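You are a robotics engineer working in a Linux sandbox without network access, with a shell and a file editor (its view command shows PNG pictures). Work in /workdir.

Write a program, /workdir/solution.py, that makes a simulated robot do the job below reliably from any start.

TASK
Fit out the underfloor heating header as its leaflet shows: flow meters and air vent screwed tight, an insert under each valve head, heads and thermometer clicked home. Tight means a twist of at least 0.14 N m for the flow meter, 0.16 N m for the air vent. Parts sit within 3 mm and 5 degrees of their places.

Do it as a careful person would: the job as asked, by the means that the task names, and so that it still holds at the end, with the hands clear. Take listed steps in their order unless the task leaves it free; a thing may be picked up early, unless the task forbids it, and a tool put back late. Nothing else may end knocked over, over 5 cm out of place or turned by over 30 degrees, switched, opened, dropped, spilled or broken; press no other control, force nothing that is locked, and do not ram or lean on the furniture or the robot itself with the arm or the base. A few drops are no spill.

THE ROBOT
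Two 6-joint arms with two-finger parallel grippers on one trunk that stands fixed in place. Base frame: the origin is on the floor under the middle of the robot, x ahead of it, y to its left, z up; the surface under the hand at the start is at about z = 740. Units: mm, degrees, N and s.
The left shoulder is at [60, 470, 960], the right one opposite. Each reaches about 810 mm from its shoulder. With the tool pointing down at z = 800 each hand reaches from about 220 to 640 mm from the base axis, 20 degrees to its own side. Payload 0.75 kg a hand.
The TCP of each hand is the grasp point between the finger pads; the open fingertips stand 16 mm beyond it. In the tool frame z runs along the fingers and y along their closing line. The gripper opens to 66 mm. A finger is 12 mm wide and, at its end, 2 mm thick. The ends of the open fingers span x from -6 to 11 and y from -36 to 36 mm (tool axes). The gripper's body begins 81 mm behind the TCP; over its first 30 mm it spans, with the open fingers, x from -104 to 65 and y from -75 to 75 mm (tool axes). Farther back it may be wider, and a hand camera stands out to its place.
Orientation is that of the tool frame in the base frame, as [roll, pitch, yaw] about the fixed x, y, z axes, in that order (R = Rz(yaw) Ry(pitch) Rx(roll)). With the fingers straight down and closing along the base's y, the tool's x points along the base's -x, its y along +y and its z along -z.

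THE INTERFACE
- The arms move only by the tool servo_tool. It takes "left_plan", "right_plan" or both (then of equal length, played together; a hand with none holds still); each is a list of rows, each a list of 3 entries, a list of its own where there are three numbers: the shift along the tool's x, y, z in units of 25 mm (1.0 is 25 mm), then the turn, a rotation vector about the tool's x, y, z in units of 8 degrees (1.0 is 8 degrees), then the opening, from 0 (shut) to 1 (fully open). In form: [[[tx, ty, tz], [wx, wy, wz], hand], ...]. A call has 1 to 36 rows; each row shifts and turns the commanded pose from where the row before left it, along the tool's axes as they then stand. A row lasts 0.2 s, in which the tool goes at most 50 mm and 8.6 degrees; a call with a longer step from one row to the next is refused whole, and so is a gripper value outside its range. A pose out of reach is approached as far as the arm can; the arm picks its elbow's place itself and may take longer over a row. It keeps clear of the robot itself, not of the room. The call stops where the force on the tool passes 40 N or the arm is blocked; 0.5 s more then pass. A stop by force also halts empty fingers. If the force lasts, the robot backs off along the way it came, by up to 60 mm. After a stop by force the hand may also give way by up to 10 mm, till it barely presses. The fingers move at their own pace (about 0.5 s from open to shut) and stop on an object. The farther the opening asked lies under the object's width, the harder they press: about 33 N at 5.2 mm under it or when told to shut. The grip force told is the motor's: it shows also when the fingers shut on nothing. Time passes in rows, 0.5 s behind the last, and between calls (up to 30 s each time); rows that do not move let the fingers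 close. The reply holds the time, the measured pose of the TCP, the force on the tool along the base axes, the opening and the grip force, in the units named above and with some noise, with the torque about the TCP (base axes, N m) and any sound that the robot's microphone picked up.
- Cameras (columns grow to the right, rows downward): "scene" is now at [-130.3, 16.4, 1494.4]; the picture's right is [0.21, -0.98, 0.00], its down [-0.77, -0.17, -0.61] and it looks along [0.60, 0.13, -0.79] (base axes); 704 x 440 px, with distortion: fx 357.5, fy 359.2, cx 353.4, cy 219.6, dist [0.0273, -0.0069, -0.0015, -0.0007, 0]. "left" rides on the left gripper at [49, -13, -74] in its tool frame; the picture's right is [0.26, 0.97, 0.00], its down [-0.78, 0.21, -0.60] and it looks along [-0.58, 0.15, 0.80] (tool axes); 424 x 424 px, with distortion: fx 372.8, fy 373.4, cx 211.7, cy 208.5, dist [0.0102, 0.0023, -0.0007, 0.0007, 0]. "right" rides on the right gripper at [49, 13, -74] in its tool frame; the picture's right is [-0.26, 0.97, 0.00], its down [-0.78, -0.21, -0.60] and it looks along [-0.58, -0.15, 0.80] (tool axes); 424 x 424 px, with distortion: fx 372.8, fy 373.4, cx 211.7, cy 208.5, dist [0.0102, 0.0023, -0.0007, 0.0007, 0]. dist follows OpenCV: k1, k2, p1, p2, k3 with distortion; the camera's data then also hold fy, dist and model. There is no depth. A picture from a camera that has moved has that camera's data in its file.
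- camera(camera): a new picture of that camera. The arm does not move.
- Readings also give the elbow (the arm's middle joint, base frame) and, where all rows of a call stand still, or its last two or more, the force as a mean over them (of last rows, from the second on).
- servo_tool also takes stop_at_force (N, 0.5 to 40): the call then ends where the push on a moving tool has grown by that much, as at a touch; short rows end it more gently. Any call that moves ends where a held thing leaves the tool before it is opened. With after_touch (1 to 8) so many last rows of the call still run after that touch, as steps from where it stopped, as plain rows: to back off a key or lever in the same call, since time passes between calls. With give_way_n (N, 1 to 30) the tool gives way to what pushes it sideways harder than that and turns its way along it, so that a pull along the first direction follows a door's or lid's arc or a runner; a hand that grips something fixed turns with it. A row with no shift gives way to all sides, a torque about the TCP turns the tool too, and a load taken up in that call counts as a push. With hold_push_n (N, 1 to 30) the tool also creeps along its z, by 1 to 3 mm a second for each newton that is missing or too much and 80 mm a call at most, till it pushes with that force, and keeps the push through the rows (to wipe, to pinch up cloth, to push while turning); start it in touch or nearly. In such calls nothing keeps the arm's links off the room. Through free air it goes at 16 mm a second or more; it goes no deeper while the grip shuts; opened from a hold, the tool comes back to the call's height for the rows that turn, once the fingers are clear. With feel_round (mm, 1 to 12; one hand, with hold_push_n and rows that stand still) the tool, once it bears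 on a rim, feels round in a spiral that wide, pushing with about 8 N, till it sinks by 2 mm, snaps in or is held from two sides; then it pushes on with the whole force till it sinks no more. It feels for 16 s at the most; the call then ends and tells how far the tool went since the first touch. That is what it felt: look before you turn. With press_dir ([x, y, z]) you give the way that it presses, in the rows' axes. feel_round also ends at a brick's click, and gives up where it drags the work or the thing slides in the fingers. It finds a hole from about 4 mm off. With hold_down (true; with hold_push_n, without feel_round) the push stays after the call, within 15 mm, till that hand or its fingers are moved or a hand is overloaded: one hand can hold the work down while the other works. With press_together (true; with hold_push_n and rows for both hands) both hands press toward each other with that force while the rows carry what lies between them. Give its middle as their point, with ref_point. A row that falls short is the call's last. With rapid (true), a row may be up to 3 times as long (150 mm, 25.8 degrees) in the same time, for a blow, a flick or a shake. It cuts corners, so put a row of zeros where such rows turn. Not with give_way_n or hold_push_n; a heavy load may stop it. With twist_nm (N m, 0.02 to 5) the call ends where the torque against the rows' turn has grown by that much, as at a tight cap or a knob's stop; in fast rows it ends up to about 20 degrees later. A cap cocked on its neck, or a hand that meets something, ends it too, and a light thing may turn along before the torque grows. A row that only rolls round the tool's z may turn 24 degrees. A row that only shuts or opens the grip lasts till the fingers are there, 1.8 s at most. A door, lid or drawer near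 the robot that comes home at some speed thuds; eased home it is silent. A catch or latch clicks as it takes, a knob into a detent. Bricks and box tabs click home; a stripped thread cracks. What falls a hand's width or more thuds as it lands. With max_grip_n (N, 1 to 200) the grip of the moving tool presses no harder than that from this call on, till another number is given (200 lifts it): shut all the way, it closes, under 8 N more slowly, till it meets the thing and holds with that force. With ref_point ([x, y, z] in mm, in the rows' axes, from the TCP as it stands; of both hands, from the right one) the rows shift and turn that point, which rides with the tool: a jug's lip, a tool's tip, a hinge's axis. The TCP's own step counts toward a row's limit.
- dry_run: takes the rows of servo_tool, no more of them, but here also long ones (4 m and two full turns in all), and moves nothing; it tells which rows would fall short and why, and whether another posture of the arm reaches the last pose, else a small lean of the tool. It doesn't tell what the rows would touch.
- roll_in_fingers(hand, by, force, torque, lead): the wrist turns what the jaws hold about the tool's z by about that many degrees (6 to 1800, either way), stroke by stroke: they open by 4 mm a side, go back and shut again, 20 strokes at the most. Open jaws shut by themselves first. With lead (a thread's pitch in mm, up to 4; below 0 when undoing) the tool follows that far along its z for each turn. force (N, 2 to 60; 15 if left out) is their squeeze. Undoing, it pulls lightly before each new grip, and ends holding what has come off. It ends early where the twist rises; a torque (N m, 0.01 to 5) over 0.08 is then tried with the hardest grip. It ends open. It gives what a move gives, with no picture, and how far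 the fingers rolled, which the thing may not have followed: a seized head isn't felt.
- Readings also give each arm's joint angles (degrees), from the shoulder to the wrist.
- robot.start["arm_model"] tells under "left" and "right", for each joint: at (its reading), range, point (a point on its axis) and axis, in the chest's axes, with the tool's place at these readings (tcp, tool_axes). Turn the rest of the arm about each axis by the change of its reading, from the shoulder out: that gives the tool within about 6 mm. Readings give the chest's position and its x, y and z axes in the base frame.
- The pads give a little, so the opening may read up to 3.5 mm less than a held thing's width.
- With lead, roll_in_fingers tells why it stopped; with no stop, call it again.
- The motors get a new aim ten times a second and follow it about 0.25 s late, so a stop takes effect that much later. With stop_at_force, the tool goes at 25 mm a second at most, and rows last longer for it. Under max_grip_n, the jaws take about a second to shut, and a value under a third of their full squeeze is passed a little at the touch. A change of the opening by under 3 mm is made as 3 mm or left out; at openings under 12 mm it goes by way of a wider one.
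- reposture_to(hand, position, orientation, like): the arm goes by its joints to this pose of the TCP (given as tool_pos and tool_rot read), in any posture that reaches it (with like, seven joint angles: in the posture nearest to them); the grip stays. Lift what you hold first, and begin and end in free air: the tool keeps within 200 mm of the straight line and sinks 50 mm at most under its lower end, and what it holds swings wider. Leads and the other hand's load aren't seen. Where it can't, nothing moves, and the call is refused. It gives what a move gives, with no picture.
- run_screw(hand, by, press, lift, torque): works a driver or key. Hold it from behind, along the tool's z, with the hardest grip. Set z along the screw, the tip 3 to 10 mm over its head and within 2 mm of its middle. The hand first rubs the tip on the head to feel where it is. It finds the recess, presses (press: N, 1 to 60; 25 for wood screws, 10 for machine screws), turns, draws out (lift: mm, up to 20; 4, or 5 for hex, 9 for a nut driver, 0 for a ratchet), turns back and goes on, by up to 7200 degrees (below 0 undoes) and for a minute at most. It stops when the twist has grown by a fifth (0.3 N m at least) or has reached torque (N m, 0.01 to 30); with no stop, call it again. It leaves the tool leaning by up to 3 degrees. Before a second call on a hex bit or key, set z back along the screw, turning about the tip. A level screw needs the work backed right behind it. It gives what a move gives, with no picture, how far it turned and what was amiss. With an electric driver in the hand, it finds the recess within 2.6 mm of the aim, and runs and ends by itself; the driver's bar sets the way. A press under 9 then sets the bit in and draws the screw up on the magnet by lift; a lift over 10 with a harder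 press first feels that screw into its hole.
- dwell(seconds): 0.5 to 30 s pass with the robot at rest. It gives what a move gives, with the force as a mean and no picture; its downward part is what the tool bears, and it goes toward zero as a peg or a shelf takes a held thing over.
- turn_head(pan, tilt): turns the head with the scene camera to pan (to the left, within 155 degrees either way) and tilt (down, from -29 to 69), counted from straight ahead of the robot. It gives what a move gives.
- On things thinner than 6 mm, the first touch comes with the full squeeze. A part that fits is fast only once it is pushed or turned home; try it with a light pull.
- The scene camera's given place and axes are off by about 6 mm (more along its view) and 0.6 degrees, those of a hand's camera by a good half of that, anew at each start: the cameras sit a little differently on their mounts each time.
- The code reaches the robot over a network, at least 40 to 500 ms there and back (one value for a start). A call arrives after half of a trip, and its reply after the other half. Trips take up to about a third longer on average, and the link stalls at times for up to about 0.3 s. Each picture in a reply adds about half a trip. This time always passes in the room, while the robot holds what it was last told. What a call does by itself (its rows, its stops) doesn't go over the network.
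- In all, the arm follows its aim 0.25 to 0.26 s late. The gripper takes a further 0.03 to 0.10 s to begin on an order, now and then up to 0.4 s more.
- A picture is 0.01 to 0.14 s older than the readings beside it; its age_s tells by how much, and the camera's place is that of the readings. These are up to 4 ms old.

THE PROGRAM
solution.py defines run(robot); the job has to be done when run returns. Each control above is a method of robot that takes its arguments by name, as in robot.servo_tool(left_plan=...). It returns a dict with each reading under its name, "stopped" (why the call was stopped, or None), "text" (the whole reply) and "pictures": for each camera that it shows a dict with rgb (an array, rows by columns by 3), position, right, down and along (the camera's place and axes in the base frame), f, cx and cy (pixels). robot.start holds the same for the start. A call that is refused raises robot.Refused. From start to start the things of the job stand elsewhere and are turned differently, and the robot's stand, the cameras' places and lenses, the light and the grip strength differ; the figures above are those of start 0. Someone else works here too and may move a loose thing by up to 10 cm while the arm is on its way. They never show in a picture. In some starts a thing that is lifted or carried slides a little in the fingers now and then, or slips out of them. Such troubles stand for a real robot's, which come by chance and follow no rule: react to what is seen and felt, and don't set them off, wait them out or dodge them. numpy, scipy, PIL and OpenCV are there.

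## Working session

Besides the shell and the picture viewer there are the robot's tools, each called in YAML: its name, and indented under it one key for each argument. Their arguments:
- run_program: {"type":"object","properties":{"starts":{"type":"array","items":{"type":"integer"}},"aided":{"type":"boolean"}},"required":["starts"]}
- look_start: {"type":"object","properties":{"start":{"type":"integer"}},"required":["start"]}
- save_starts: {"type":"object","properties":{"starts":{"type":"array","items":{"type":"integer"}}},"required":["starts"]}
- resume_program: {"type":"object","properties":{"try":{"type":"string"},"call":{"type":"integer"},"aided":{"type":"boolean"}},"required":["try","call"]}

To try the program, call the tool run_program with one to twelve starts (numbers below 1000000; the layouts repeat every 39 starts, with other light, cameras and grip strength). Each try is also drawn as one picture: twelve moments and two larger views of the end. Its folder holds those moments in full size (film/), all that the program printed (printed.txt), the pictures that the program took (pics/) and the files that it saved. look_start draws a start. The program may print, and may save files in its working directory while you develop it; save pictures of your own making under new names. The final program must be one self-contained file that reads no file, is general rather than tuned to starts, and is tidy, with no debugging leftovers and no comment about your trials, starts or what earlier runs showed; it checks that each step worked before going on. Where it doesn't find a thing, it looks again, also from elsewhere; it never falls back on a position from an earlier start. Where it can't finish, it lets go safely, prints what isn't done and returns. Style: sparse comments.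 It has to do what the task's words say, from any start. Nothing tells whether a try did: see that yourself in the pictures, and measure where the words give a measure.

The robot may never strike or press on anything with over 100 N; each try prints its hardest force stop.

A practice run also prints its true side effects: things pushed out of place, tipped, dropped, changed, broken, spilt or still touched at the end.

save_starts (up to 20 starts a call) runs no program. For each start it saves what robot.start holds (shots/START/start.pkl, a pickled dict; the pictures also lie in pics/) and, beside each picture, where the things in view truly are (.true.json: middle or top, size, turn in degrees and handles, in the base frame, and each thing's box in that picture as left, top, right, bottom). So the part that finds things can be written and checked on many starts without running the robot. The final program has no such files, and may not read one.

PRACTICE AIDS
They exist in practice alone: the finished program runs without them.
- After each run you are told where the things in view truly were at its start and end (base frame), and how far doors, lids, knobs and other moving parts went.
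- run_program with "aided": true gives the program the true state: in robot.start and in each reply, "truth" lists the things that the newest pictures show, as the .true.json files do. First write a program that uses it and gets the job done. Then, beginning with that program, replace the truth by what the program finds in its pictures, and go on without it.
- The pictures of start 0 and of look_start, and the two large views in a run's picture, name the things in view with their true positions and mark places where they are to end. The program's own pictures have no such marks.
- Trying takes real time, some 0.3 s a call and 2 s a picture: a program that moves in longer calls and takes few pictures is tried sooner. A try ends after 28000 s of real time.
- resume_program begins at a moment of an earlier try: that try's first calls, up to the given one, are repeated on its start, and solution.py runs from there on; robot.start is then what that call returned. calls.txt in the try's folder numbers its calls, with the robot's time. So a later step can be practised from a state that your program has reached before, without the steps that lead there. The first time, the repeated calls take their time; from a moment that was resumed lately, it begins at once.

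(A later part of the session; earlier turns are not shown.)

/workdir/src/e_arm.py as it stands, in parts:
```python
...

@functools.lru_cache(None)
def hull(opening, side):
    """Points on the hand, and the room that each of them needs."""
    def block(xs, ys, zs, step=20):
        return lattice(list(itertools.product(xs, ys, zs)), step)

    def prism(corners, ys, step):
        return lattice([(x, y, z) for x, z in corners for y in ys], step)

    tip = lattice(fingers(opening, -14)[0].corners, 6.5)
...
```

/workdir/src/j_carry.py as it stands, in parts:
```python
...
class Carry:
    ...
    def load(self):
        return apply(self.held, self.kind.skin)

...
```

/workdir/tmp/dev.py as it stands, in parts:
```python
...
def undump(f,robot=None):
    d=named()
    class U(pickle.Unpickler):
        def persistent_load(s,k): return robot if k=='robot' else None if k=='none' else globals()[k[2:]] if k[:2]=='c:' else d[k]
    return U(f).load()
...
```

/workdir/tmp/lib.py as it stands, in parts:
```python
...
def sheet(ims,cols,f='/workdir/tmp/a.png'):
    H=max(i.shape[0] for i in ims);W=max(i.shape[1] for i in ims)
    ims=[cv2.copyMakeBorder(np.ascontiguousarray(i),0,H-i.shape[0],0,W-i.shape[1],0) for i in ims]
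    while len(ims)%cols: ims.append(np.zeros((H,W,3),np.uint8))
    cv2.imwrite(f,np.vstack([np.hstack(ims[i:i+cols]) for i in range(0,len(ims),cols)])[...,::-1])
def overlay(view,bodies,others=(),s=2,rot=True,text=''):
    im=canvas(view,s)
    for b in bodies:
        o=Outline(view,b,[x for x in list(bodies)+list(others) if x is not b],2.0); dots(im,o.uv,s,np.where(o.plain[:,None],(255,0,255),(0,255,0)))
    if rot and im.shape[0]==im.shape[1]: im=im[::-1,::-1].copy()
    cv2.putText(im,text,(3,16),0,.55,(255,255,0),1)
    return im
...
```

```bash
cd /workdir && wc -l runs/016_start0/log.txt && sed -n 1,135p runs/016_start0/log.txt | cut -c1-190
```

```text
760 runs/016_start0/log.txt
6 moved since reply [-0.1 0.0 0.0 -0.0 -0.1 -0.1]
8 moved since reply [0.0 0.1 -0.1 0.0 0.0 0.0]
10 moved since reply [-0.0 -0.1 0.3 0.0 -0.2 0.1]
13 moved since reply [0.0 -0.0 0.1 0.0 -0.1 -0.1]
15 moved since reply [0.1 -0.1 0.1 0.0 -0.2 0.0]
18 moved since reply [0.0 0.1 -0.1 -0.1 0.1 0.1]
20 moved since reply [-0.0 -0.0 0.1 -0.0 -0.1 0.1]
20 calibrated left 7 [-0.3 -0.1 0.5 1.5 -1.5 1.5] [508.6 67.6 737.6 0.0 0.0 -0.2]
23 moved since reply [0.0 -0.0 0.0 0.3 -0.2 -0.1]
25 moved since reply [-0.0 0.0 -0.0 -0.0 0.0 0.1]
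27 moved since reply [0.0 0.2 -0.3 -0.2 0.1 0.2]
29 moved since reply [0.0 0.1 -0.1 0.0 0.1 0.0]
31 moved since reply [-0.0 -0.1 0.3 -0.1 -0.1 0.2]
33 moved since reply [-0.0 -0.1 0.4 0.0 -0.3 -0.1]
36 moved since reply [-0.0 0.1 -0.2 0.1 0.0 -0.1]
36 calibrated right 7 [-1.8 -0.1 -0.1 4.4 0.7 2.3] [509.2 69.5 739.2 0.0 0.0 -0.3]
36 survey 13 0.96
38 moved since reply [0.0 -0.0 0.1 0.0 -0.1 0.1]
40 moved since reply [-0.0 0.0 -0.0 0.1 -0.0 -0.1]
43 moved since reply [0.0 0.0 0.0 0.0 -0.1 0.0]
45 moved since reply [0.0 -0.0 0.0 -0.1 -0.2 0.0]
47 moved since reply [0.1 0.0 -0.0 -0.1 -0.0 0.1]
51 moved since reply [0.0 -0.0 0.1 -0.0 -0.1 0.1]
53 moved since reply [0.0 0.0 0.0 -0.0 -0.1 0.0]
55 moved since reply [-0.0 0.0 0.0 0.2 -0.1 -0.3]
57 moved since reply [0.1 -0.1 0.1 0.1 0.0 -0.0]
60 moved since reply [-0.0 -0.1 0.3 0.0 -0.2 -0.3]
62 moved since reply [-0.0 -0.0 0.1 0.0 0.0 -0.1]
64 moved since reply [0.1 0.1 -0.2 0.0 0.0 0.1]
67 moved since reply [0.0 0.1 -0.1 -0.1 0.0 -0.0]
67   new valve head 0.94 [332.3 136.4 758.7] [1.0 0.1 0.0]
67   new valve head 0.86 [462.6 -135.7 760.9] [-0.1 -1.0 0.0]
67   new valve head 0.83 [337.7 -112.6 760.3] [-1.0 -0.3 0.0]
67   new flow meter 0.83 [355.2 224.3 752.2] [1.0 -0.2 -0.0]
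67   new flow meter 0.78 [367.2 432.4 752.8] [-0.0 -1.0 -0.0]
67   new thermometer 0.75 [372.0 -292.3 763.4] [0.0 -0.0 1.0]
67   new flow meter 0.75 [361.6 335.2 751.2] [0.8 -0.6 -0.1]
67   new valve insert 0.80 [379.1 30.6 762.6] [0.0 0.0 1.0]
67   new air vent 0.56 [589.0 -107.2 755.5] [1.0 -0.2 -0.0]
67   new valve insert 0.77 [620.1 460.0 763.2] [-0.0 -0.0 1.0]
67 == flow meter 2
67 @ begin t 214.30 cpu 21.79
67  pick left [367.2 432.4 752.8] slant 44 cost 1.44 0.05 open 14.00 True False
70 moved since reply [-0.1 0.0 -0.1 0.0 0.1 -0.1]
70   follow flow meter 0.90 -0.89 1.00 [0.0 -0.6 -0.4]
70   follow flow meter 0.72 -0.90 0.59 [0.3 -0.7 0.2]
70  pick left [367.3 431.8 752.4] slant 47 cost 1.04 0.05 open 14.00 True True
74 moved since reply [-0.1 0.0 0.1 -0.1 -0.1 -0.0]
74   close 0.93 [-0.1 0.1 -0.1] 0.12
76   at grip [0.2 -0.4 0.3 -0.1 -0.1 -0.1]
78   shut 24.30 32.40
80 moved since reply [-0.1 -0.0 -0.0 0.0 0.0 -0.1]
80     in hand 0.73 slid [-0.2 -0.0 1.0 0.3 -0.2 -0.0] slant 46.73 w 24.30
80   seat cost 0.09 0.02
80 @ held t 247.90 cpu 25.25
82 moved since reply [0.0 0.0 0.0 -0.0 -0.1 -0.0]
82     in hand 0.69 slid [0.1 -0.0 0.0 -0.2 -0.1 -0.0] slant 46.67 w 24.30
84 moved since reply [-0.0 0.1 -0.1 -0.1 0.0 0.0]
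84     in hand 0.67 slid [0.1 0.0 0.0 0.2 -0.1 -0.0] slant 46.60 w 24.30
84     header 0.46 [0.4 0.1 0.6 0.1 -0.1 0.2]
84    over 23 [-3.7 -1.5 16.2 -0.5 0.6 -0.2]
86 moved since reply [-0.0 0.1 -0.1 0.2 0.0 -0.2]
86     in hand 0.67 slid [0.0 -0.0 0.0 -0.0 0.0 0.0] slant 46.60 w 24.30
86     header 0.45 [0.4 0.4 0.6 0.1 -0.1 0.2]
86    over 10 [0.9 0.3 11.0 -0.1 -0.2 -0.2]
89 moved since reply [-0.0 0.2 -0.2 0.1 0.1 -0.2]
89     in hand 0.69 slid [0.1 -0.0 0.0 -0.1 -0.2 -0.0] slant 46.36 w 24.30
89     header 0.47 [0.4 0.1 0.5 0.3 -0.1 0.2]
89    over 4 [0.7 1.2 4.1 0.3 -0.2 -0.2]
90    nudged [-0.6 0.2 -0.1 0.2 0.5 0.1]
91    down 3 [-0.1 -0.1 -0.5 0.5 0.4 -0.3] [-5.7 3.1 5.5]
92    down 7 [0.2 -0.2 -4.3 0.2 0.5 -0.1] [-3.3 3.0 5.2]
94    push 4 [-0.1 0.7 7.3 0.2 0.2 -0.1] [6.8 -3.0 4.9] 24.30
95    push 8 [-0.1 0.7 7.3 0.2 0.1 -0.1] [14.9 -9.8 8.0] 24.30
95   clicked False
99 moved since reply [-0.0 0.1 -0.0 -0.0 0.0 -0.1]
99     header 0.47 [0.2 0.2 0.3 0.2 -0.1 0.1]
99    stands 0.63 [-0.0 0.0 4.5 0.3 -0.3 112.3]
99 @ placed t 282.40 cpu 27.29
99   strokes left 84.00 slant 43.00 30.75
103 moved since reply [-0.0 0.0 0.1 0.0 -0.1 -0.0]
103     header 0.46 [0.3 0.4 0.4 -0.0 0.0 0.1]
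103    stands 0.55 [-0.0 -0.1 4.3 -0.1 0.5 112.2]
106     stroke 1 24.50 0.39 [-18.1 9.7 0.7] [-0.1 0.3 3.2 -0.1 0.1 0.5]
110     stroke 2 24.50 0.38 [-17.6 9.3 0.7] [0.0 1.1 0.3 0.3 0.3 0.2]
114     stroke 3 24.50 0.42 [-18.8 10.7 0.6] [0.1 -0.3 0.1 0.2 0.2 0.3]
117 moved since reply [-0.1 0.0 0.0 0.1 -0.1 -0.1]
117     header 0.39 [0.2 0.1 0.8 0.1 0.1 -0.0]
117    stands 0.55 [-0.3 -0.3 3.3 0.1 0.4 112.2]
120     stroke 4 24.60 0.32 [-17.8 10.1 1.4] [-0.1 0.1 0.1 0.2 0.3 0.1]
124     stroke 5 24.50 0.30 [-19.6 10.3 1.8] [-0.3 -0.5 0.6 0.3 0.2 0.5]
128     stroke 6 24.60 0.31 [-18.5 11.6 1.7] [-0.1 0.5 -0.2 0.6 0.4 1.0]
131 moved since reply [0.0 0.1 -0.1 -0.1 0.0 0.1]
131     header 0.39 [0.6 -0.1 1.0 0.1 0.1 -0.0]
131    stands 0.56 [-0.2 -0.1 2.2 0.1 0.2 112.2]
134     stroke 7 24.50 0.33 [-15.3 5.8 0.8] [0.1 1.6 -0.2 0.7 0.4 0.1]
138     stroke 8 24.50 0.40 [-21.8 13.2 1.9] [-0.1 0.0 -0.4 0.3 0.3 1.3]
142     stroke 9 24.50 0.37 [-21.1 11.2 1.7] [0.1 0.5 0.3 0.2 0.3 0.4]
145 moved since reply [-0.0 -0.1 0.2 -0.1 -0.1 0.1]
145     header 0.39 [0.2 0.0 0.7 0.1 0.1 -0.0]
145    stands 0.55 [-0.1 -0.0 1.1 0.0 0.1 112.3]
148     stroke 10 24.50 0.38 [-19.8 12.3 2.4] [-0.3 -0.2 0.2 0.1 0.4 1.0]
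152     stroke 11 24.60 0.44 [-18.9 10.9 1.0] [-0.3 -0.2 0.9 0.1 0.1 0.1]
156     stroke 12 24.60 0.41 [-21.3 13.5 3.5] [-0.3 -0.0 -0.4 0.3 0.3 1.0]
159 moved since reply [-0.0 0.0 -0.0 -0.1 -0.1 -0.0]
159     header 0.39 [0.4 0.2 0.7 0.1 0.2 -0.0]
159    stands 0.54 [-0.2 -0.1 0.1 0.1 0.2 112.3]
162     stroke 13 24.50 0.76 [-19.5 10.2 1.9] [-0.1 0.2 -0.5 0.4 -0.3 -0.6]
166     stroke 14 24.50 0.63 [-17.3 7.3 2.3] [-0.3 1.8 -1.7 0.8 -0.3 -0.6]
170     stroke 15 24.60 0.71 [-21.0 9.2 2.9] [-0.1 0.5 -0.8 0.6 -0.5 -0.4]
173 moved since reply [0.0 -0.1 0.2 -0.1 -0.1 0.2]
173     header 0.37 [0.0 -0.1 0.6 0.1 0.2 -0.0]
173    stands 0.54 [-0.1 -0.2 -0.1 0.0 0.2 112.3]
176     stroke 16 24.50 0.66 [-10.0 5.0 1.7] [-0.7 1.1 -0.5 0.6 -0.6 0.2]
180     stroke 17 24.50 0.73 [-20.3 10.1 3.3] [-0.8 0.7 -1.1 0.9 -0.4 -0.1]
184     stroke 18 24.60 0.70 [-18.1 10.3 1.8] [-0.5 -0.0 -1.6 0.6 -0.6 -0.8]
188 moved since reply [-0.0 -0.1 0.1 0.1 -0.1 -0.0]
188     header 0.47 [0.4 0.5 0.4 0.0 0.1 0.1]
188    stands 0.56 [-0.1 -0.1 -0.1 0.1 0.5 112.2]
188 == flow meter 1
188 @ begin t 526.40 cpu 30.35
188  pick left [362.0 334.5 751.5] slant 65 cost 2.33 0.02 open 14.00 True False
192 moved since reply [-0.0 -0.0 0.0 0.0 -0.0 -0.1]
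192   follow flow meter 0.93 -0.92 1.00 [0.2 0.5 1.3]
192  pick left [362.2 335.0 752.7] slant 62 cost 1.29 0.03 open 14.00 True True
196 moved since reply [-0.1 0.0 -0.0 0.0 -0.0 -0.1]
196   close 0.94 [0.1 -0.1 -0.0] 0.34
198   at grip [-1.0 -0.1 -0.0 0.1 -0.1 -0.2]
200   shut 24.20 32.60
202 moved since reply [-0.1 -0.0 0.0 0.2 0.1 -0.3]
202     in hand 0.69 slid [-1.3 -0.1 0.7 0.0 0.1 -0.0] slant 62.09 w 24.30
202   seat cost 0.04 0.01
202 @ held t 555.90 cpu 34.22
204 moved since reply [0.0 0.1 -0.1 -0.1 -0.0 0.1]
204     in hand 0.70 slid [-0.0 0.0 0.0 0.1 -0.0 -0.0] slant 62.04 w 24.30
```

View /workdir/runs/016_start0/film.png

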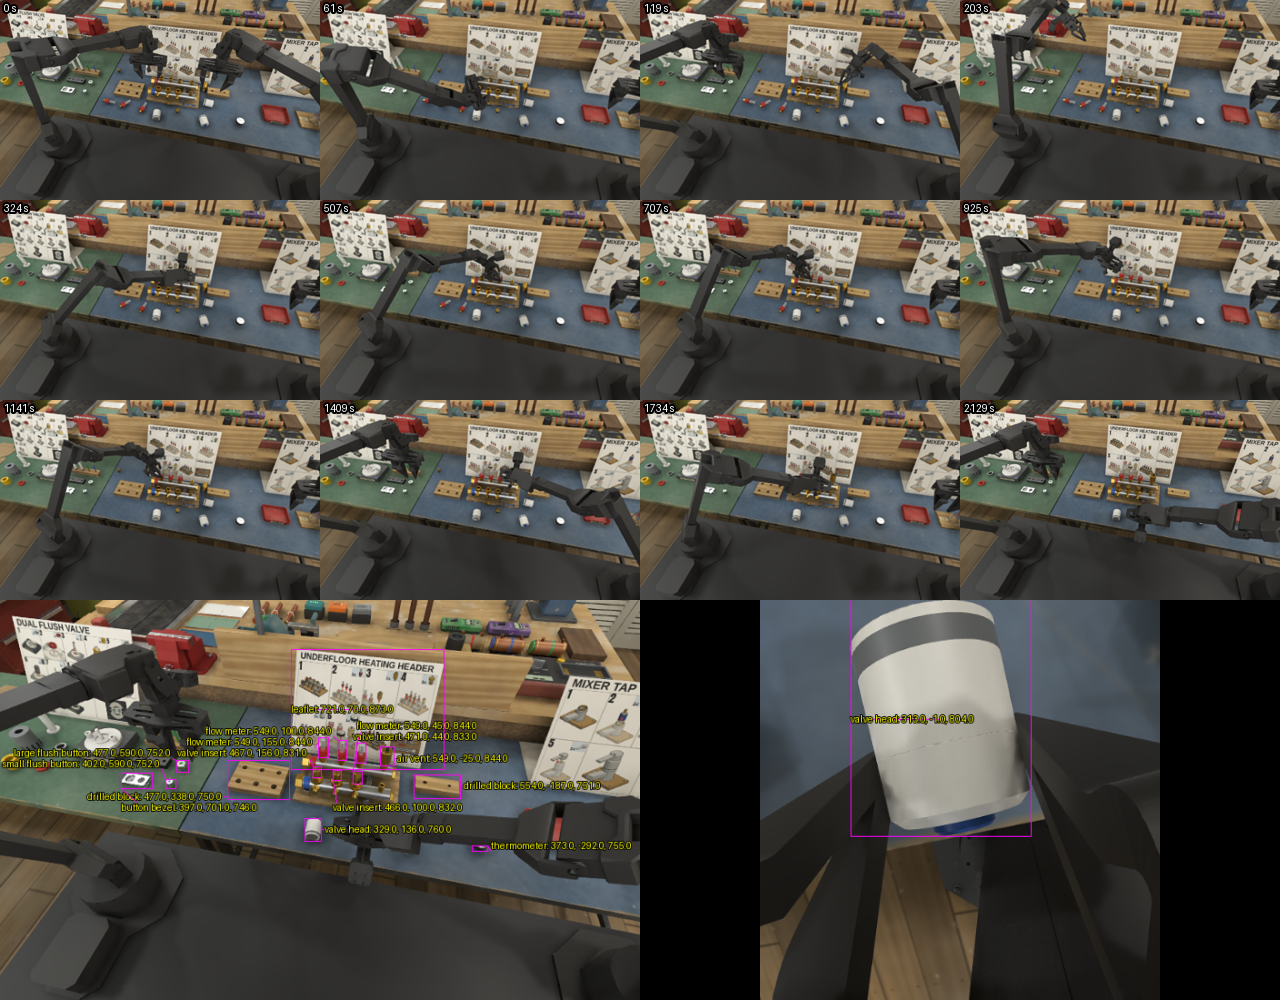

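```bash
cd /workdir && sed -i "/dbg('moved since reply'/d" src/e_arm.py && grep -v "moved since" runs/016_start0/log.txt > tmp/l.txt; awk '/== air vent/,/== valve insert/' tmp/l.txt | grep -v "header 0\|in hand" | cut -c1-130 | head -70
```

```text
445 == air vent 0
445 @ begin t 1160.90 cpu 49.72
445  pick right [589.0 -107.2 755.5] slant 110 cost 12.92 4.02 open 5.00 False False
449   follow air vent 0.67 -0.71 0.95 [-0.1 -2.2 -0.5]
449  pick right [588.9 -109.4 755.0] slant 110 cost 13.27 4.02 open 9.00 False True
453   close 0.67 [0.3 0.4 0.5] 0.46
456   at grip [-0.3 0.2 -2.5 0.3 0.2 -0.5]
458   shut 30.90 31.40
460   seat cost 35.65 0.02
460   put [312.9 -207.6 754.8] 90.00
465   down [-2.7 0.6 -0.7 0.0 0.1 0.3] [0.5 1.2 2.5]
469   follow thermometer 0.81 -0.78 1.00 [2.6 -2.7 -1.5]
469   follow air vent 0.71 -0.64 0.95 [-2.4 -2.1 -1.1]
469  pick right [311.0 -208.5 756.2] slant 47 cost 1.10 0.03 open 14.00 True False
472   follow air vent 0.60 -0.69 1.00 [-0.3 0.4 -1.0]
472  pick right [310.7 -208.2 755.1] slant 47 cost 0.97 0.03 open 14.00 True True
476   close 0.62 [0.1 0.1 -0.6] 0.71
478   at grip [0.3 0.5 0.1 -0.1 -0.2 0.0]
480   shut 30.60 31.60
482   seat cost 0.05 0.02
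482 @ held t 1245.00 cpu 58.23
486    over 23 [1.3 -1.5 21.8 -0.2 -4.2 -0.0]
488    over 10 [2.0 0.8 8.9 0.5 0.7 0.3]
491    over 4 [-1.1 0.1 4.5 0.1 4.0 -0.1]
492    nudged [-0.7 1.2 2.1 -1.4 3.2 1.0]
493    nudged [0.4 -1.5 2.6 -1.9 2.7 -0.0]
494    nudged [-0.2 0.5 1.1 -1.3 2.3 -1.0]
495    down 3 [-0.4 1.5 -1.2 -1.1 2.3 -1.0] [0.9 2.2 5.2]
496    down 7 [0.5 1.0 -1.5 -1.3 1.9 -0.8] [1.1 2.9 8.5]
497    down 12 [1.3 1.3 -1.6 -1.3 1.5 -0.8] [-7.2 -7.6 11.0]
500    over 23 [-2.3 0.0 26.7 -0.7 -1.6 -0.1]
502    over 10 [0.9 -0.1 6.5 -0.0 3.5 -0.1]
505    over 4 [0.8 1.6 2.7 -0.6 3.7 1.0]
506    nudged [0.2 1.2 3.1 -1.4 3.1 0.5]
507    nudged [0.5 1.3 3.2 -0.8 2.6 -0.8]
508    nudged [-0.3 -0.7 0.2 -1.4 2.1 -1.9]
509    down 3 [-1.0 -0.4 -1.8 -1.4 2.0 -1.7] [0.6 -2.2 5.2]
510    down 7 [-0.7 -0.3 -2.1 -1.4 1.8 -1.8] [-6.1 -9.0 6.8]
511    down 12 [-0.7 -0.5 -9.8 -1.3 1.9 -1.8] [1.9 3.9 7.8]
513    push 4 [0.7 0.1 9.5 -0.1 -0.1 -0.1] [8.7 8.8 5.2] 30.60
514    push 8 [0.7 0.2 9.5 -0.1 0.0 -0.2] [4.3 -0.7 6.6] 30.60
514   clicked False
518    stands 0.36 [-0.0 0.0 4.6 0.9 0.6 -177.6]
518 @ placed t 1303.20 cpu 60.37
518   strokes right 84.00 slant 43.00 45.75
521    stands 0.36 [0.2 0.6 6.6 -0.6 -2.5 -177.4]
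524     stroke 1 30.70 0.26 [-12.4 -20.5 1.8] [-0.9 0.2 0.8 0.0 0.1 -0.2]
528     stroke 2 30.70 0.26 [-17.7 -23.4 2.7] [-0.5 -0.3 -0.3 -0.1 -0.1 0.1]
532     stroke 3 30.90 0.35 [-10.1 -17.0 0.0] [-0.6 -0.3 1.6 0.3 -0.1 0.0]
535    stands 0.38 [0.0 0.3 5.0 -0.8 -2.7 -177.3]
538     stroke 4 31.00 0.29 [-10.9 -18.9 -0.3] [0.2 -0.1 2.2 -0.1 -0.1 -0.6]
542     stroke 5 30.90 0.30 [-17.1 -22.0 3.2] [-0.2 -0.2 -0.6 -0.1 -0.3 0.0]
546     stroke 6 30.70 0.35 [-11.6 -19.7 1.6] [-1.0 -0.2 -1.1 -0.4 0.0 -0.1]
549    stands 0.41 [0.1 0.3 4.5 -1.2 -4.1 -177.1]
552     stroke 7 31.00 0.31 [-11.1 -18.3 2.5] [-0.8 -0.3 -1.4 -0.6 0.0 -0.2]
556     stroke 8 31.00 0.28 [-14.8 -21.7 3.2] [-0.1 -0.6 -0.2 -0.2 0.1 0.4]
560     stroke 9 31.00 0.37 [-13.5 -20.5 1.7] [-0.4 -0.6 -0.0 -0.1 0.1 -0.2]
563    stands 0.36 [0.1 0.4 3.4 -1.0 -3.5 -177.0]
566     stroke 10 30.70 0.28 [-13.8 -20.2 4.4] [-0.8 -0.1 -1.5 -0.2 -0.0 -0.5]
570     stroke 11 30.90 0.34 [-10.7 -18.5 0.1] [-0.4 -0.5 1.3 0.3 0.0 -0.6]
574     stroke 12 31.00 0.30 [-11.4 -18.7 2.2] [-0.2 -0.1 -0.4 -0.2 -0.2 -0.1]
577    stands 0.36 [0.1 0.3 2.3 -0.9 -2.7 -176.9]
580     stroke 13 30.90 0.60 [-14.5 -21.9 4.5] [1.1 -0.5 0.4 0.5 -0.3 -1.3]
584     stroke 14 31.00 0.57 [-15.4 -22.9 2.7] [0.8 -0.5 0.3 0.7 -0.2 -1.3]
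588     stroke 15 30.70 0.62 [-14.3 -20.4 2.9] [-0.1 -0.7 -0.9 0.8 -0.1 -1.3]
591    stands 0.42 [0.1 0.2 2.1 -0.8 -3.2 -176.7]
594     stroke 16 30.90 0.49 [-12.8 -20.3 3.8] [0.7 -0.2 -0.5 0.5 -0.0 -1.0]
598     stroke 17 30.90 0.66 [-14.6 -22.4 1.9] [-0.3 -0.4 -0.2 0.5 -0.3 -0.8]
602     stroke 18 30.70 0.58 [-13.6 -21.1 2.2] [-0.4 -0.3 -1.2 0.6 0.2 -0.7]
605    stands 0.39 [0.1 0.4 2.2 -1.0 -3.2 -176.5]
```

```bash
cd /workdir && awk '/== valve insert/,/END/' tmp/l.txt | grep -v "header 0\|follow\|^  \|over 23\|over 10" | cut -c1-130 | head -130; grep -n "down\|over 4\|nudged" tmp/l.txt | sed -n 5,16p
```

```text
662 == valve insert 2
662 @ begin t 1692.20 cpu 65.12
662  pick left [379.1 30.6 762.6] slant 47 cost 2.62 1.67 open 14.00 True False
667   new valve insert 0.66 [411.3 83.6 765.7] [-0.1 -0.0 1.0]
667  pick left [381.3 30.2 762.4] slant 47 cost 2.05 1.67 open 14.00 True True
671   close 0.62 [-0.8 -0.3 0.5] 0.79
674   at grip [-1.0 -0.9 0.5 0.1 0.1 -0.2]
676   shut 20.00 31.50
678     in hand 0.31 slid [1.9 -0.3 1.4 -0.3 1.4 -0.0] slant 48.54 w 20.00
678   seat cost 3.61 0.16
678 @ held t 1730.10 cpu 69.00
680     in hand 0.35 slid [-6.5 -0.4 1.6 -0.3 -6.6 0.1] slant 41.97 w 20.00
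682     in hand 0.39 slid [-0.9 -0.1 0.5 0.0 -1.0 0.0] slant 40.99 w 20.00
684     in hand 0.38 slid [3.5 0.2 -2.3 -0.2 8.6 -0.1] slant 49.59 w 20.00
687     in hand 0.34 slid [-4.5 -0.3 1.6 0.6 -10.8 0.1] slant 38.74 w 20.00
687    over 4 [0.3 -0.6 5.5 0.4 -5.7 -3.0]
688    nudged [-0.6 -0.8 1.9 -1.5 -3.9 -1.5]
689    nudged [-0.7 -0.5 -0.2 -2.0 -2.8 -1.3]
690    down 3 [-1.2 -0.4 -1.1 -2.2 -2.6 -1.3] [-4.7 4.9 8.7]
691    down 7 [-0.8 -0.7 -2.8 -2.2 -2.7 -1.4] [-7.1 7.9 10.6]
692    down 12 [0.3 -1.7 -3.5 -2.0 -3.3 -1.7] [-7.3 8.3 13.2]
695     in hand 0.39 slid [-0.4 0.1 0.1 -0.0 -0.8 0.0] slant 37.90 w 19.40
697     in hand 0.36 slid [2.7 0.2 -2.0 -0.1 6.3 -0.0] slant 44.17 w 19.40
700     in hand 0.37 slid [-3.6 -0.2 2.1 -0.1 -5.7 0.0] slant 38.49 w 19.40
700    over 4 [-1.5 -1.1 6.2 0.3 -1.8 -1.7]
701    nudged [-0.7 -0.7 3.1 -0.9 -1.2 -0.8]
702    nudged [-1.6 -0.4 -0.0 -1.1 -0.5 -0.8]
703    down 3 [-1.0 -0.5 -0.5 -1.5 -0.6 -0.5] [-0.7 -1.2 7.5]
704    down 7 [-0.9 -0.6 -2.4 -1.4 -0.7 -0.5] [-3.4 2.1 10.1]
705    down 12 [-0.3 -0.9 -2.6 -1.2 -1.1 -0.6] [-7.3 4.2 14.4]
708     in hand 0.37 slid [-2.6 -0.1 1.8 -1.0 -6.3 0.2] slant 32.22 w 18.90
710     in hand 0.31 slid [5.0 0.7 -4.4 0.4 6.0 -0.1] slant 38.19 w 18.90
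713     in hand 0.32 slid [0.5 0.1 -0.1 0.1 0.1 -0.0] slant 38.26 w 18.90
713    over 4 [2.4 -1.5 5.5 3.0 3.8 1.6]
714    nudged [0.3 0.1 2.6 2.9 3.3 4.4]
715    nudged [2.4 -0.9 3.8 1.8 2.3 6.4]
716    nudged [2.1 -1.4 1.9 1.4 2.0 7.5]
717    down 3 [3.0 -1.9 0.3 1.6 2.0 7.3] [-11.1 13.1 5.1]
718    down 7 [4.4 -1.7 -3.8 1.4 1.6 7.4] [0.3 -1.6 6.8]
720    push 4 [-4.2 -0.1 6.4 0.1 0.9 0.4] [-0.4 1.4 11.7] 18.20
721    push 8 [-4.6 -0.2 6.6 0.3 0.8 0.4] [0.1 2.4 14.5] 18.20
721   clicked False
725    stands 0.16 [-0.1 0.8 17.5 0.0 -2.8 -169.0]
725 TROUBLE the valve insert is not seen in its port
725 == valve insert 2
725 @ begin t 1802.40 cpu 72.20
725 == valve insert 1
725 @ begin t 1802.40 cpu 72.20
725  pick left [620.1 460.0 763.2] slant 47 cost 2.67 1.67 open 14.00 True False
728  pick left [620.1 460.0 762.9] slant 47 cost 2.09 1.67 open 14.00 True True
732   close 0.71 [-0.1 0.0 0.4] 0.80
734   at grip [-0.1 0.1 0.6 0.1 0.3 -0.1]
736   shut 20.30 31.80
738     in hand 0.38 slid [-0.5 -0.1 1.6 -0.1 -0.8 0.0] slant 46.35 w 20.30
738   seat cost 3.60 0.16
738 @ held t 1830.30 cpu 75.66
740     in hand 0.38 slid [-4.7 -0.5 1.7 0.4 -4.7 -0.0] slant 41.61 w 20.30
742     in hand 0.38 slid [-0.4 -0.1 0.2 -0.0 -0.2 -0.0] slant 41.43 w 20.30
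744     in hand 0.39 slid [4.9 1.0 -2.8 -0.4 5.0 0.0] slant 46.39 w 20.30
747     in hand 0.37 slid [0.9 0.2 -0.1 0.2 0.1 0.0] slant 46.49 w 20.30
747    over 4 [1.0 0.9 4.9 -0.9 2.4 2.1]
748    nudged [1.0 -0.3 4.7 -0.6 1.5 3.3]
749    nudged [0.2 -0.4 1.7 -0.3 1.1 4.0]
750    nudged [-0.5 0.3 0.5 0.1 0.9 4.5]
751    down 3 [0.2 0.6 -1.5 0.7 0.9 4.3] [3.1 -5.5 5.9]
752    down 7 [0.5 0.8 -2.0 0.9 0.8 4.2] [-2.6 5.4 8.9]
753    down 12 [1.6 0.7 -4.0 0.8 0.6 3.9] [-2.1 -1.3 11.3]
755    push 4 [-2.3 0.7 4.7 -0.1 1.0 0.3] [-1.8 2.2 16.0] 20.30
756    push 8 [-2.0 0.7 6.9 0.2 0.9 0.3] [-1.4 0.5 15.4] 20.30
756   clicked False
760    stands 0.40 [-0.1 0.5 12.1 -1.1 1.4 144.2]
760 @ placed t 1866.80 cpu 77.16
760 == valve insert 0
760 @ begin t 1866.80 cpu 77.17
760  pick left [411.3 83.6 765.7] slant 29 cost 3.06 0.93 open 14.00 True False
763  pick left [415.8 85.4 763.5] slant 29 cost 2.34 0.93 open 14.00 True True
767   close 0.72 [0.8 0.0 -0.9] 0.52
769   at grip [-0.8 0.2 0.0 -0.0 -0.1 0.2]
771   shut 20.30 33.30
773     in hand 0.40 slid [-1.1 0.1 0.7 -0.0 0.2 -0.0] slant 29.08 w 20.30
773   seat cost 2.00 0.16
773 @ held t 1890.00 cpu 80.40
776     in hand 0.38 slid [-0.2 -0.1 0.2 -0.2 -0.0 -0.0] slant 29.06 w 20.30
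780     in hand 0.41 slid [0.0 0.1 -0.1 0.2 -0.1 0.0] slant 28.94 w 20.30
782     in hand 0.43 slid [-0.2 0.0 0.1 -0.2 -0.1 0.0] slant 28.80 w 20.30
785     in hand 0.46 slid [0.3 0.1 -0.2 -0.1 0.3 -0.0] slant 29.11 w 20.30
785    over 4 [0.9 1.1 3.0 0.0 0.1 -0.1]
786    nudged [0.2 -0.4 2.4 -0.3 0.4 0.1]
787    nudged [-0.4 -1.1 1.1 -0.4 0.5 0.0]
788    nudged [-0.5 -1.1 0.4 -0.5 0.6 -0.0]
789    down 3 [-0.3 -1.2 -0.9 -0.6 0.6 0.0] [-2.0 1.7 9.2]
790    down 7 [0.9 -1.1 -1.0 -0.4 0.2 -0.3] [-3.2 2.3 11.5]
791    down 12 [1.9 -1.5 -3.8 -0.5 -0.0 -0.1] [-2.6 3.1 14.0]
793    push 4 [-3.0 0.1 6.2 -0.0 1.0 0.3] [-7.8 9.4 14.3] 20.50
794    push 8 [-3.1 -0.3 7.4 0.1 0.9 0.5] [-1.1 2.4 15.3] 20.50
794   clicked False
798    stands 0.33 [-0.5 0.3 11.5 1.8 -1.2 -168.7]
798 @ placed t 1945.50 cpu 82.00
798 == valve head 0
798 @ begin t 1945.50 cpu 82.11
798  pick right [462.6 -135.7 760.9] slant 59 cost 2.70 1.14 open 14.00 True False
802  pick right [463.2 -135.0 760.7] slant 59 cost 2.10 1.14 open 14.00 True True
806   close 0.92 [0.1 -0.3 -0.2] 0.35
808   at grip [0.2 0.0 0.7 0.2 0.1 0.0]
810   shut 39.00 32.20
812     in hand 0.59 slid [0.1 0.3 0.9 -0.4 0.3 0.0] slant 59.49 w 39.00
812   seat cost 2.35 0.00
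812 @ held t 1979.60 cpu 88.22
816     in hand 0.59 slid [0.1 0.0 -0.1 -0.1 -0.0 0.0] slant 59.46 w 39.00
818     in hand 0.57 slid [0.0 0.0 -0.0 -0.0 0.1 -0.0] slant 59.52 w 39.00
820     in hand 0.62 slid [0.0 -0.0 -0.0 0.1 0.1 -0.0] slant 59.59 w 39.00
823     in hand 0.61 slid [0.0 -0.0 -0.0 0.0 0.0 0.0] slant 59.60 w 39.00
823    over 4 [0.5 0.0 5.4 -0.1 0.6 -0.1]
824    nudged [0.9 0.2 5.3 0.0 0.3 -0.1]
825    nudged [0.1 0.9 1.4 -0.1 0.8 -0.3]
826    nudged [-0.5 1.2 -0.7 -0.1 1.0 -0.4]
827    down 3 [-0.4 -0.1 -2.6 -0.3 0.9 -0.6] [6.1 4.0 5.2]
828    down 7 [-0.2 -0.1 -2.6 -0.4 0.8 -0.4] [1.3 -1.1 7.2]
829    down 12 [0.6 -0.2 -2.7 -0.3 0.4 -0.5] [-5.6 -9.9 12.6]
832     in hand 0.57 slid [-0.4 -0.0 -0.3 -0.0 -3.2 0.0] slant 56.41 w 39.00
834     in hand 0.59 slid [-0.1 0.0 0.0 0.0 -0.3 0.0] slant 56.15 w 39.00
837     in hand 0.61 slid [-0.1 -0.0 0.0 0.1 -0.1 0.0] slant 56.01 w 39.00
837    over 4 [0.8 0.6 5.7 0.3 -0.3 0.8]
838    nudged [0.1 0.5 2.5 0.7 0.0 0.5]
839    nudged [2.2 -0.3 4.6 -0.4 -0.4 1.3]
840    nudged [0.7 1.4 3.3 -0.0 0.1 1.6]
841    down 3 [-1.1 0.1 -1.1 0.1 0.2 1.5] [4.1 4.0 5.0]
842    down 7 [-0.5 -0.3 -1.9 0.1 -0.0 1.4] [-0.1 -3.8 10.0]
843    down 12 [0.5 -0.2 -1.9 0.3 -0.5 1.4] [-1.7 -5.6 11.2]
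846     in hand 0.59 slid [-0.1 0.0 -0.2 -0.0 -2.2 0.0] slant 53.83 w 38.90
98:211    over 4 [0.3 0.9 4.8 0.1 1.1 -0.3]
99:212    nudged [-0.9 -0.1 0.7 -0.1 1.7 -0.3]
100:213    nudged [-0.2 -0.0 1.2 0.0 1.6 -0.3]
101:214    down 3 [0.9 1.3 0.0 0.4 1.5 -0.4] [-13.3 6.8 8.7]
102:215    down 7 [1.4 1.4 0.1 0.3 1.1 -0.4] [-17.3 10.8 10.9]
103:216    down 12 [4.1 1.4 0.3 0.2 0.5 -0.4] [-18.4 8.5 13.9]
112:224    over 4 [-0.7 -0.4 2.1 -0.4 -0.9 0.1]
113:225    nudged [-0.7 -0.1 1.1 -0.3 -0.9 0.2]
114:226    nudged [-0.6 -1.8 -0.3 -0.3 -1.1 -0.3]
115:227    down 3 [-0.5 -0.9 -3.7 -0.6 -1.3 0.2] [0.6 0.4 5.0]
175:345    over 4 [1.3 1.0 3.9 -0.1 -0.0 0.5]
176:346    nudged [-0.1 0.2 2.5 -0.2 0.2 0.5]
```

```bash
cd /workdir && export OMP_NUM_THREADS=1 OPENBLAS_NUM_THREADS=1 && cat > tmp/vw.py <<'E'
exec(open('/workdir/tmp/lib.py').read())
_keep=(dbg,snap,dbg_set)
exec(open('/workdir/tmp/dev.py').read())
dbg,snap,dbg_set=_keep
def picture(run,call,name):
    f=glob.glob('/workdir/runs/%s/pics/*%03d_%s.png'%(run,call,name)); f=[x for x in f if int(os.path.basename(x).split('_')[0])==call]
    return cv2.imread(f[0])[...,::-1]
def revive(run,v):
    if v.rgb is None: v.rgb=cv2.GaussianBlur(picture(run,v.call,v.name).astype(np.float32),(0,0),.6)
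    return v
def snaps(run):
    out=[]; f=open('/workdir/runs/%s/snaps.pkl'%run,'rb')
    while True:
        try: out.append(undump(f))
        except (EOFError,pickle.UnpicklingError): return out
def calls(run): return pickle.load(open('/workdir/runs/%s/log.pkl'%run,'rb'))
def show(run,ns,s=1.5,cols=3,raw=False):
    S=snaps(run); ims=[]
    for n in ns:
        here=[x for x in S if x[0]==n]
        for _,tag,views,bodies,others in here[-1:]:
            for v in views:
                revive(run,v)
                if raw: ims.append(overlay(v,[],(),s,text=str(n)))
                ims.append(overlay(v,bodies,[o for o in others],s,text='%d %s'%(v.call,tag)))
    return ims
if __name__=='__main__' and sys.argv[0].endswith('vw.py'):
    a=sys.argv; opt=dict(x.split('=') for x in a[2:] if '=' in x)
    sheet(show(a[1],[int(x) for x in a[2:] if '=' not in x],float(opt.get('s',1.2)),raw='raw' in opt),int(opt.get('c',3)))
E
python3 tmp/vw.py 016_start0 491 687 785 raw=1 c=2 s=1.5
```

```text
Traceback (most recent call last):
  File "/workdir/tmp/vw.py", line 29, in <module>
    sheet(show(a[1],[int(x) for x in a[2:] if '=' not in x],float(opt.get('s',1.2)),raw='raw' in opt),int(opt.get('c',3)))
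          ~~~~^^^^^^^^^^^^^^^^^^^^^^^^^^^^^^^^^^^^^^^^^^^^^^^^^^^^^^^^^^^^^^^^^^^^^^^^^^^^^^^^^^^^^^^
  File "/workdir/tmp/vw.py", line 23, in show
    revive(run,v)
    ~~~~~~^^^^^^^
  File "/workdir/tmp/vw.py", line 9, in revive
    if v.rgb is None: v.rgb=cv2.GaussianBlur(picture(run,v.call,v.name).astype(np.float32),(0,0),.6)
                                             ~~~~~~~^^^^^^^^^^^^^^^^^^^
  File "/workdir/tmp/vw.py", line 7, in picture
    return cv2.imread(f[0])[...,::-1]
                      ~^^^
IndexError: list index out of range
```

View /workdir/tmp/a.png

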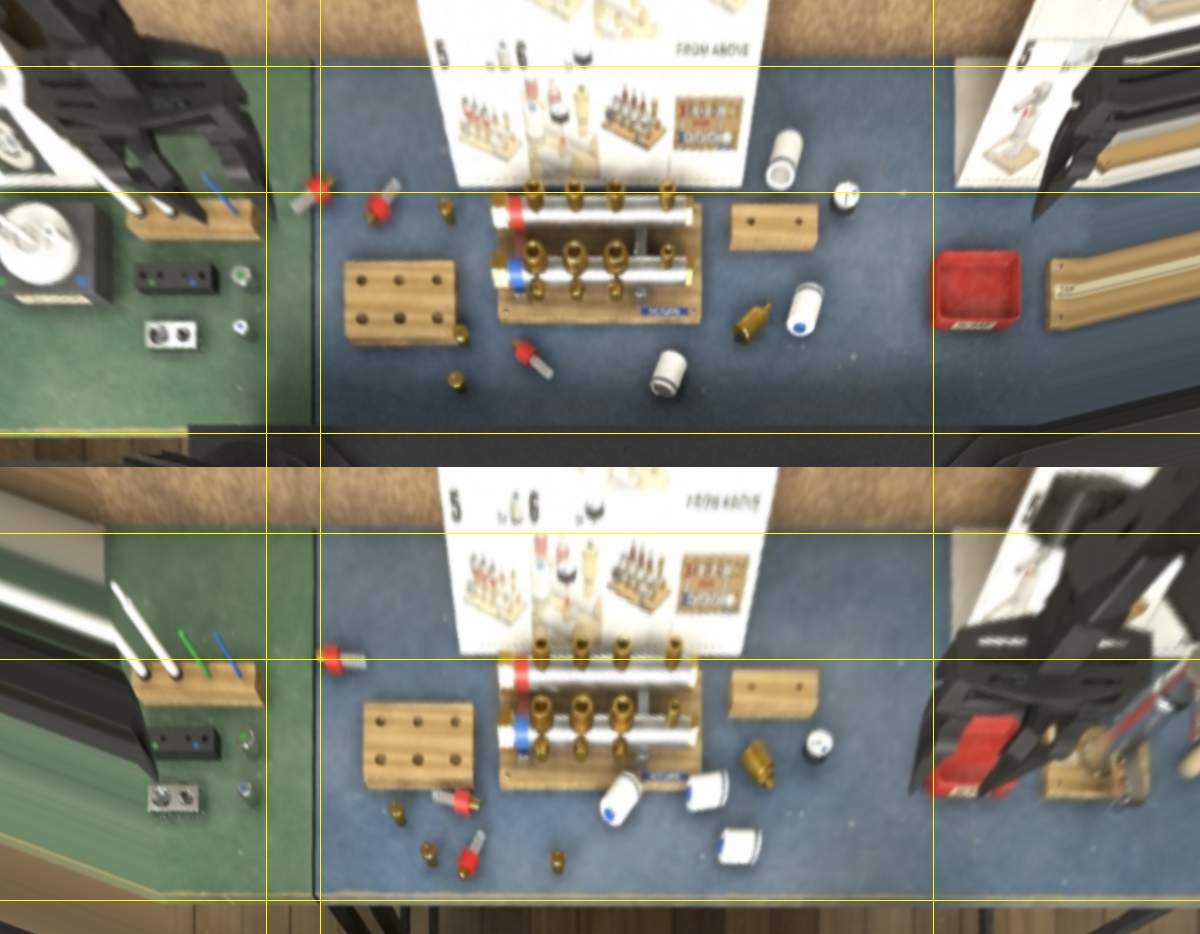

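```bash
cd /workdir && ls runs/016_start0/pics | wc -l; ls runs/016_start0/pics | grep png | sed -n '1,6p;60,64p'; ls runs/016_start0/pics | tail -3; grep -n camera runs/016_start0/calls.txt | sed -n '1,5p;60,64p'; grep -c camera runs/016_start0/calls.txt; du -sh runs/016_start0
```

```text
322
000_left.png
000_right.png
000_scene.png
008_left.png
012_left.png
015_left.png
326_left.png
341_left.png
356_left.png
372_left.png
375_left.png
967_right.png
971_right.json
971_right.png
6:6 17.1 s camera
8:8 23.2 s camera
10:10 30.6 s camera
13:13 40.9 s camera
15:15 44.7 s camera
323:323 852.6 s camera
326:326 864.2 s camera
330:330 871.2 s camera
336:336 881.5 s camera
338:338 889.2 s camera
158
70M	runs/016_start0
```

```bash
cd /workdir && export OMP_NUM_THREADS=1 OPENBLAS_NUM_THREADS=1 && python3 - <<'E'
s=open('tmp/vw.py').read()
a=s.index('def picture'); b=s.index('def revive')
s=s[:a]+'''@functools.lru_cache(None)
def picmap(run):
    f=sorted(glob.glob('/workdir/runs/%s/pics/*.png'%run),key=lambda x:int(os.path.basename(x).split('_')[0]))
    c=[int(l.split()[0]) for l in open('/workdir/runs/%s/calls.txt'%run) if l.split()[-1]=='camera']
    return dict(zip(c[::-1],f[::-1]))
def picture(run,call,name):
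    f=picmap(run)[call]; assert name in f
    return cv2.imread(f)[...,::-1]
'''+s[b:]
open('tmp/vw.py','w').write(s)
E
python3 tmp/vw.py 016_start0 491 687 785 raw=1 c=2 s=1.5
```

```text
(no output)
```

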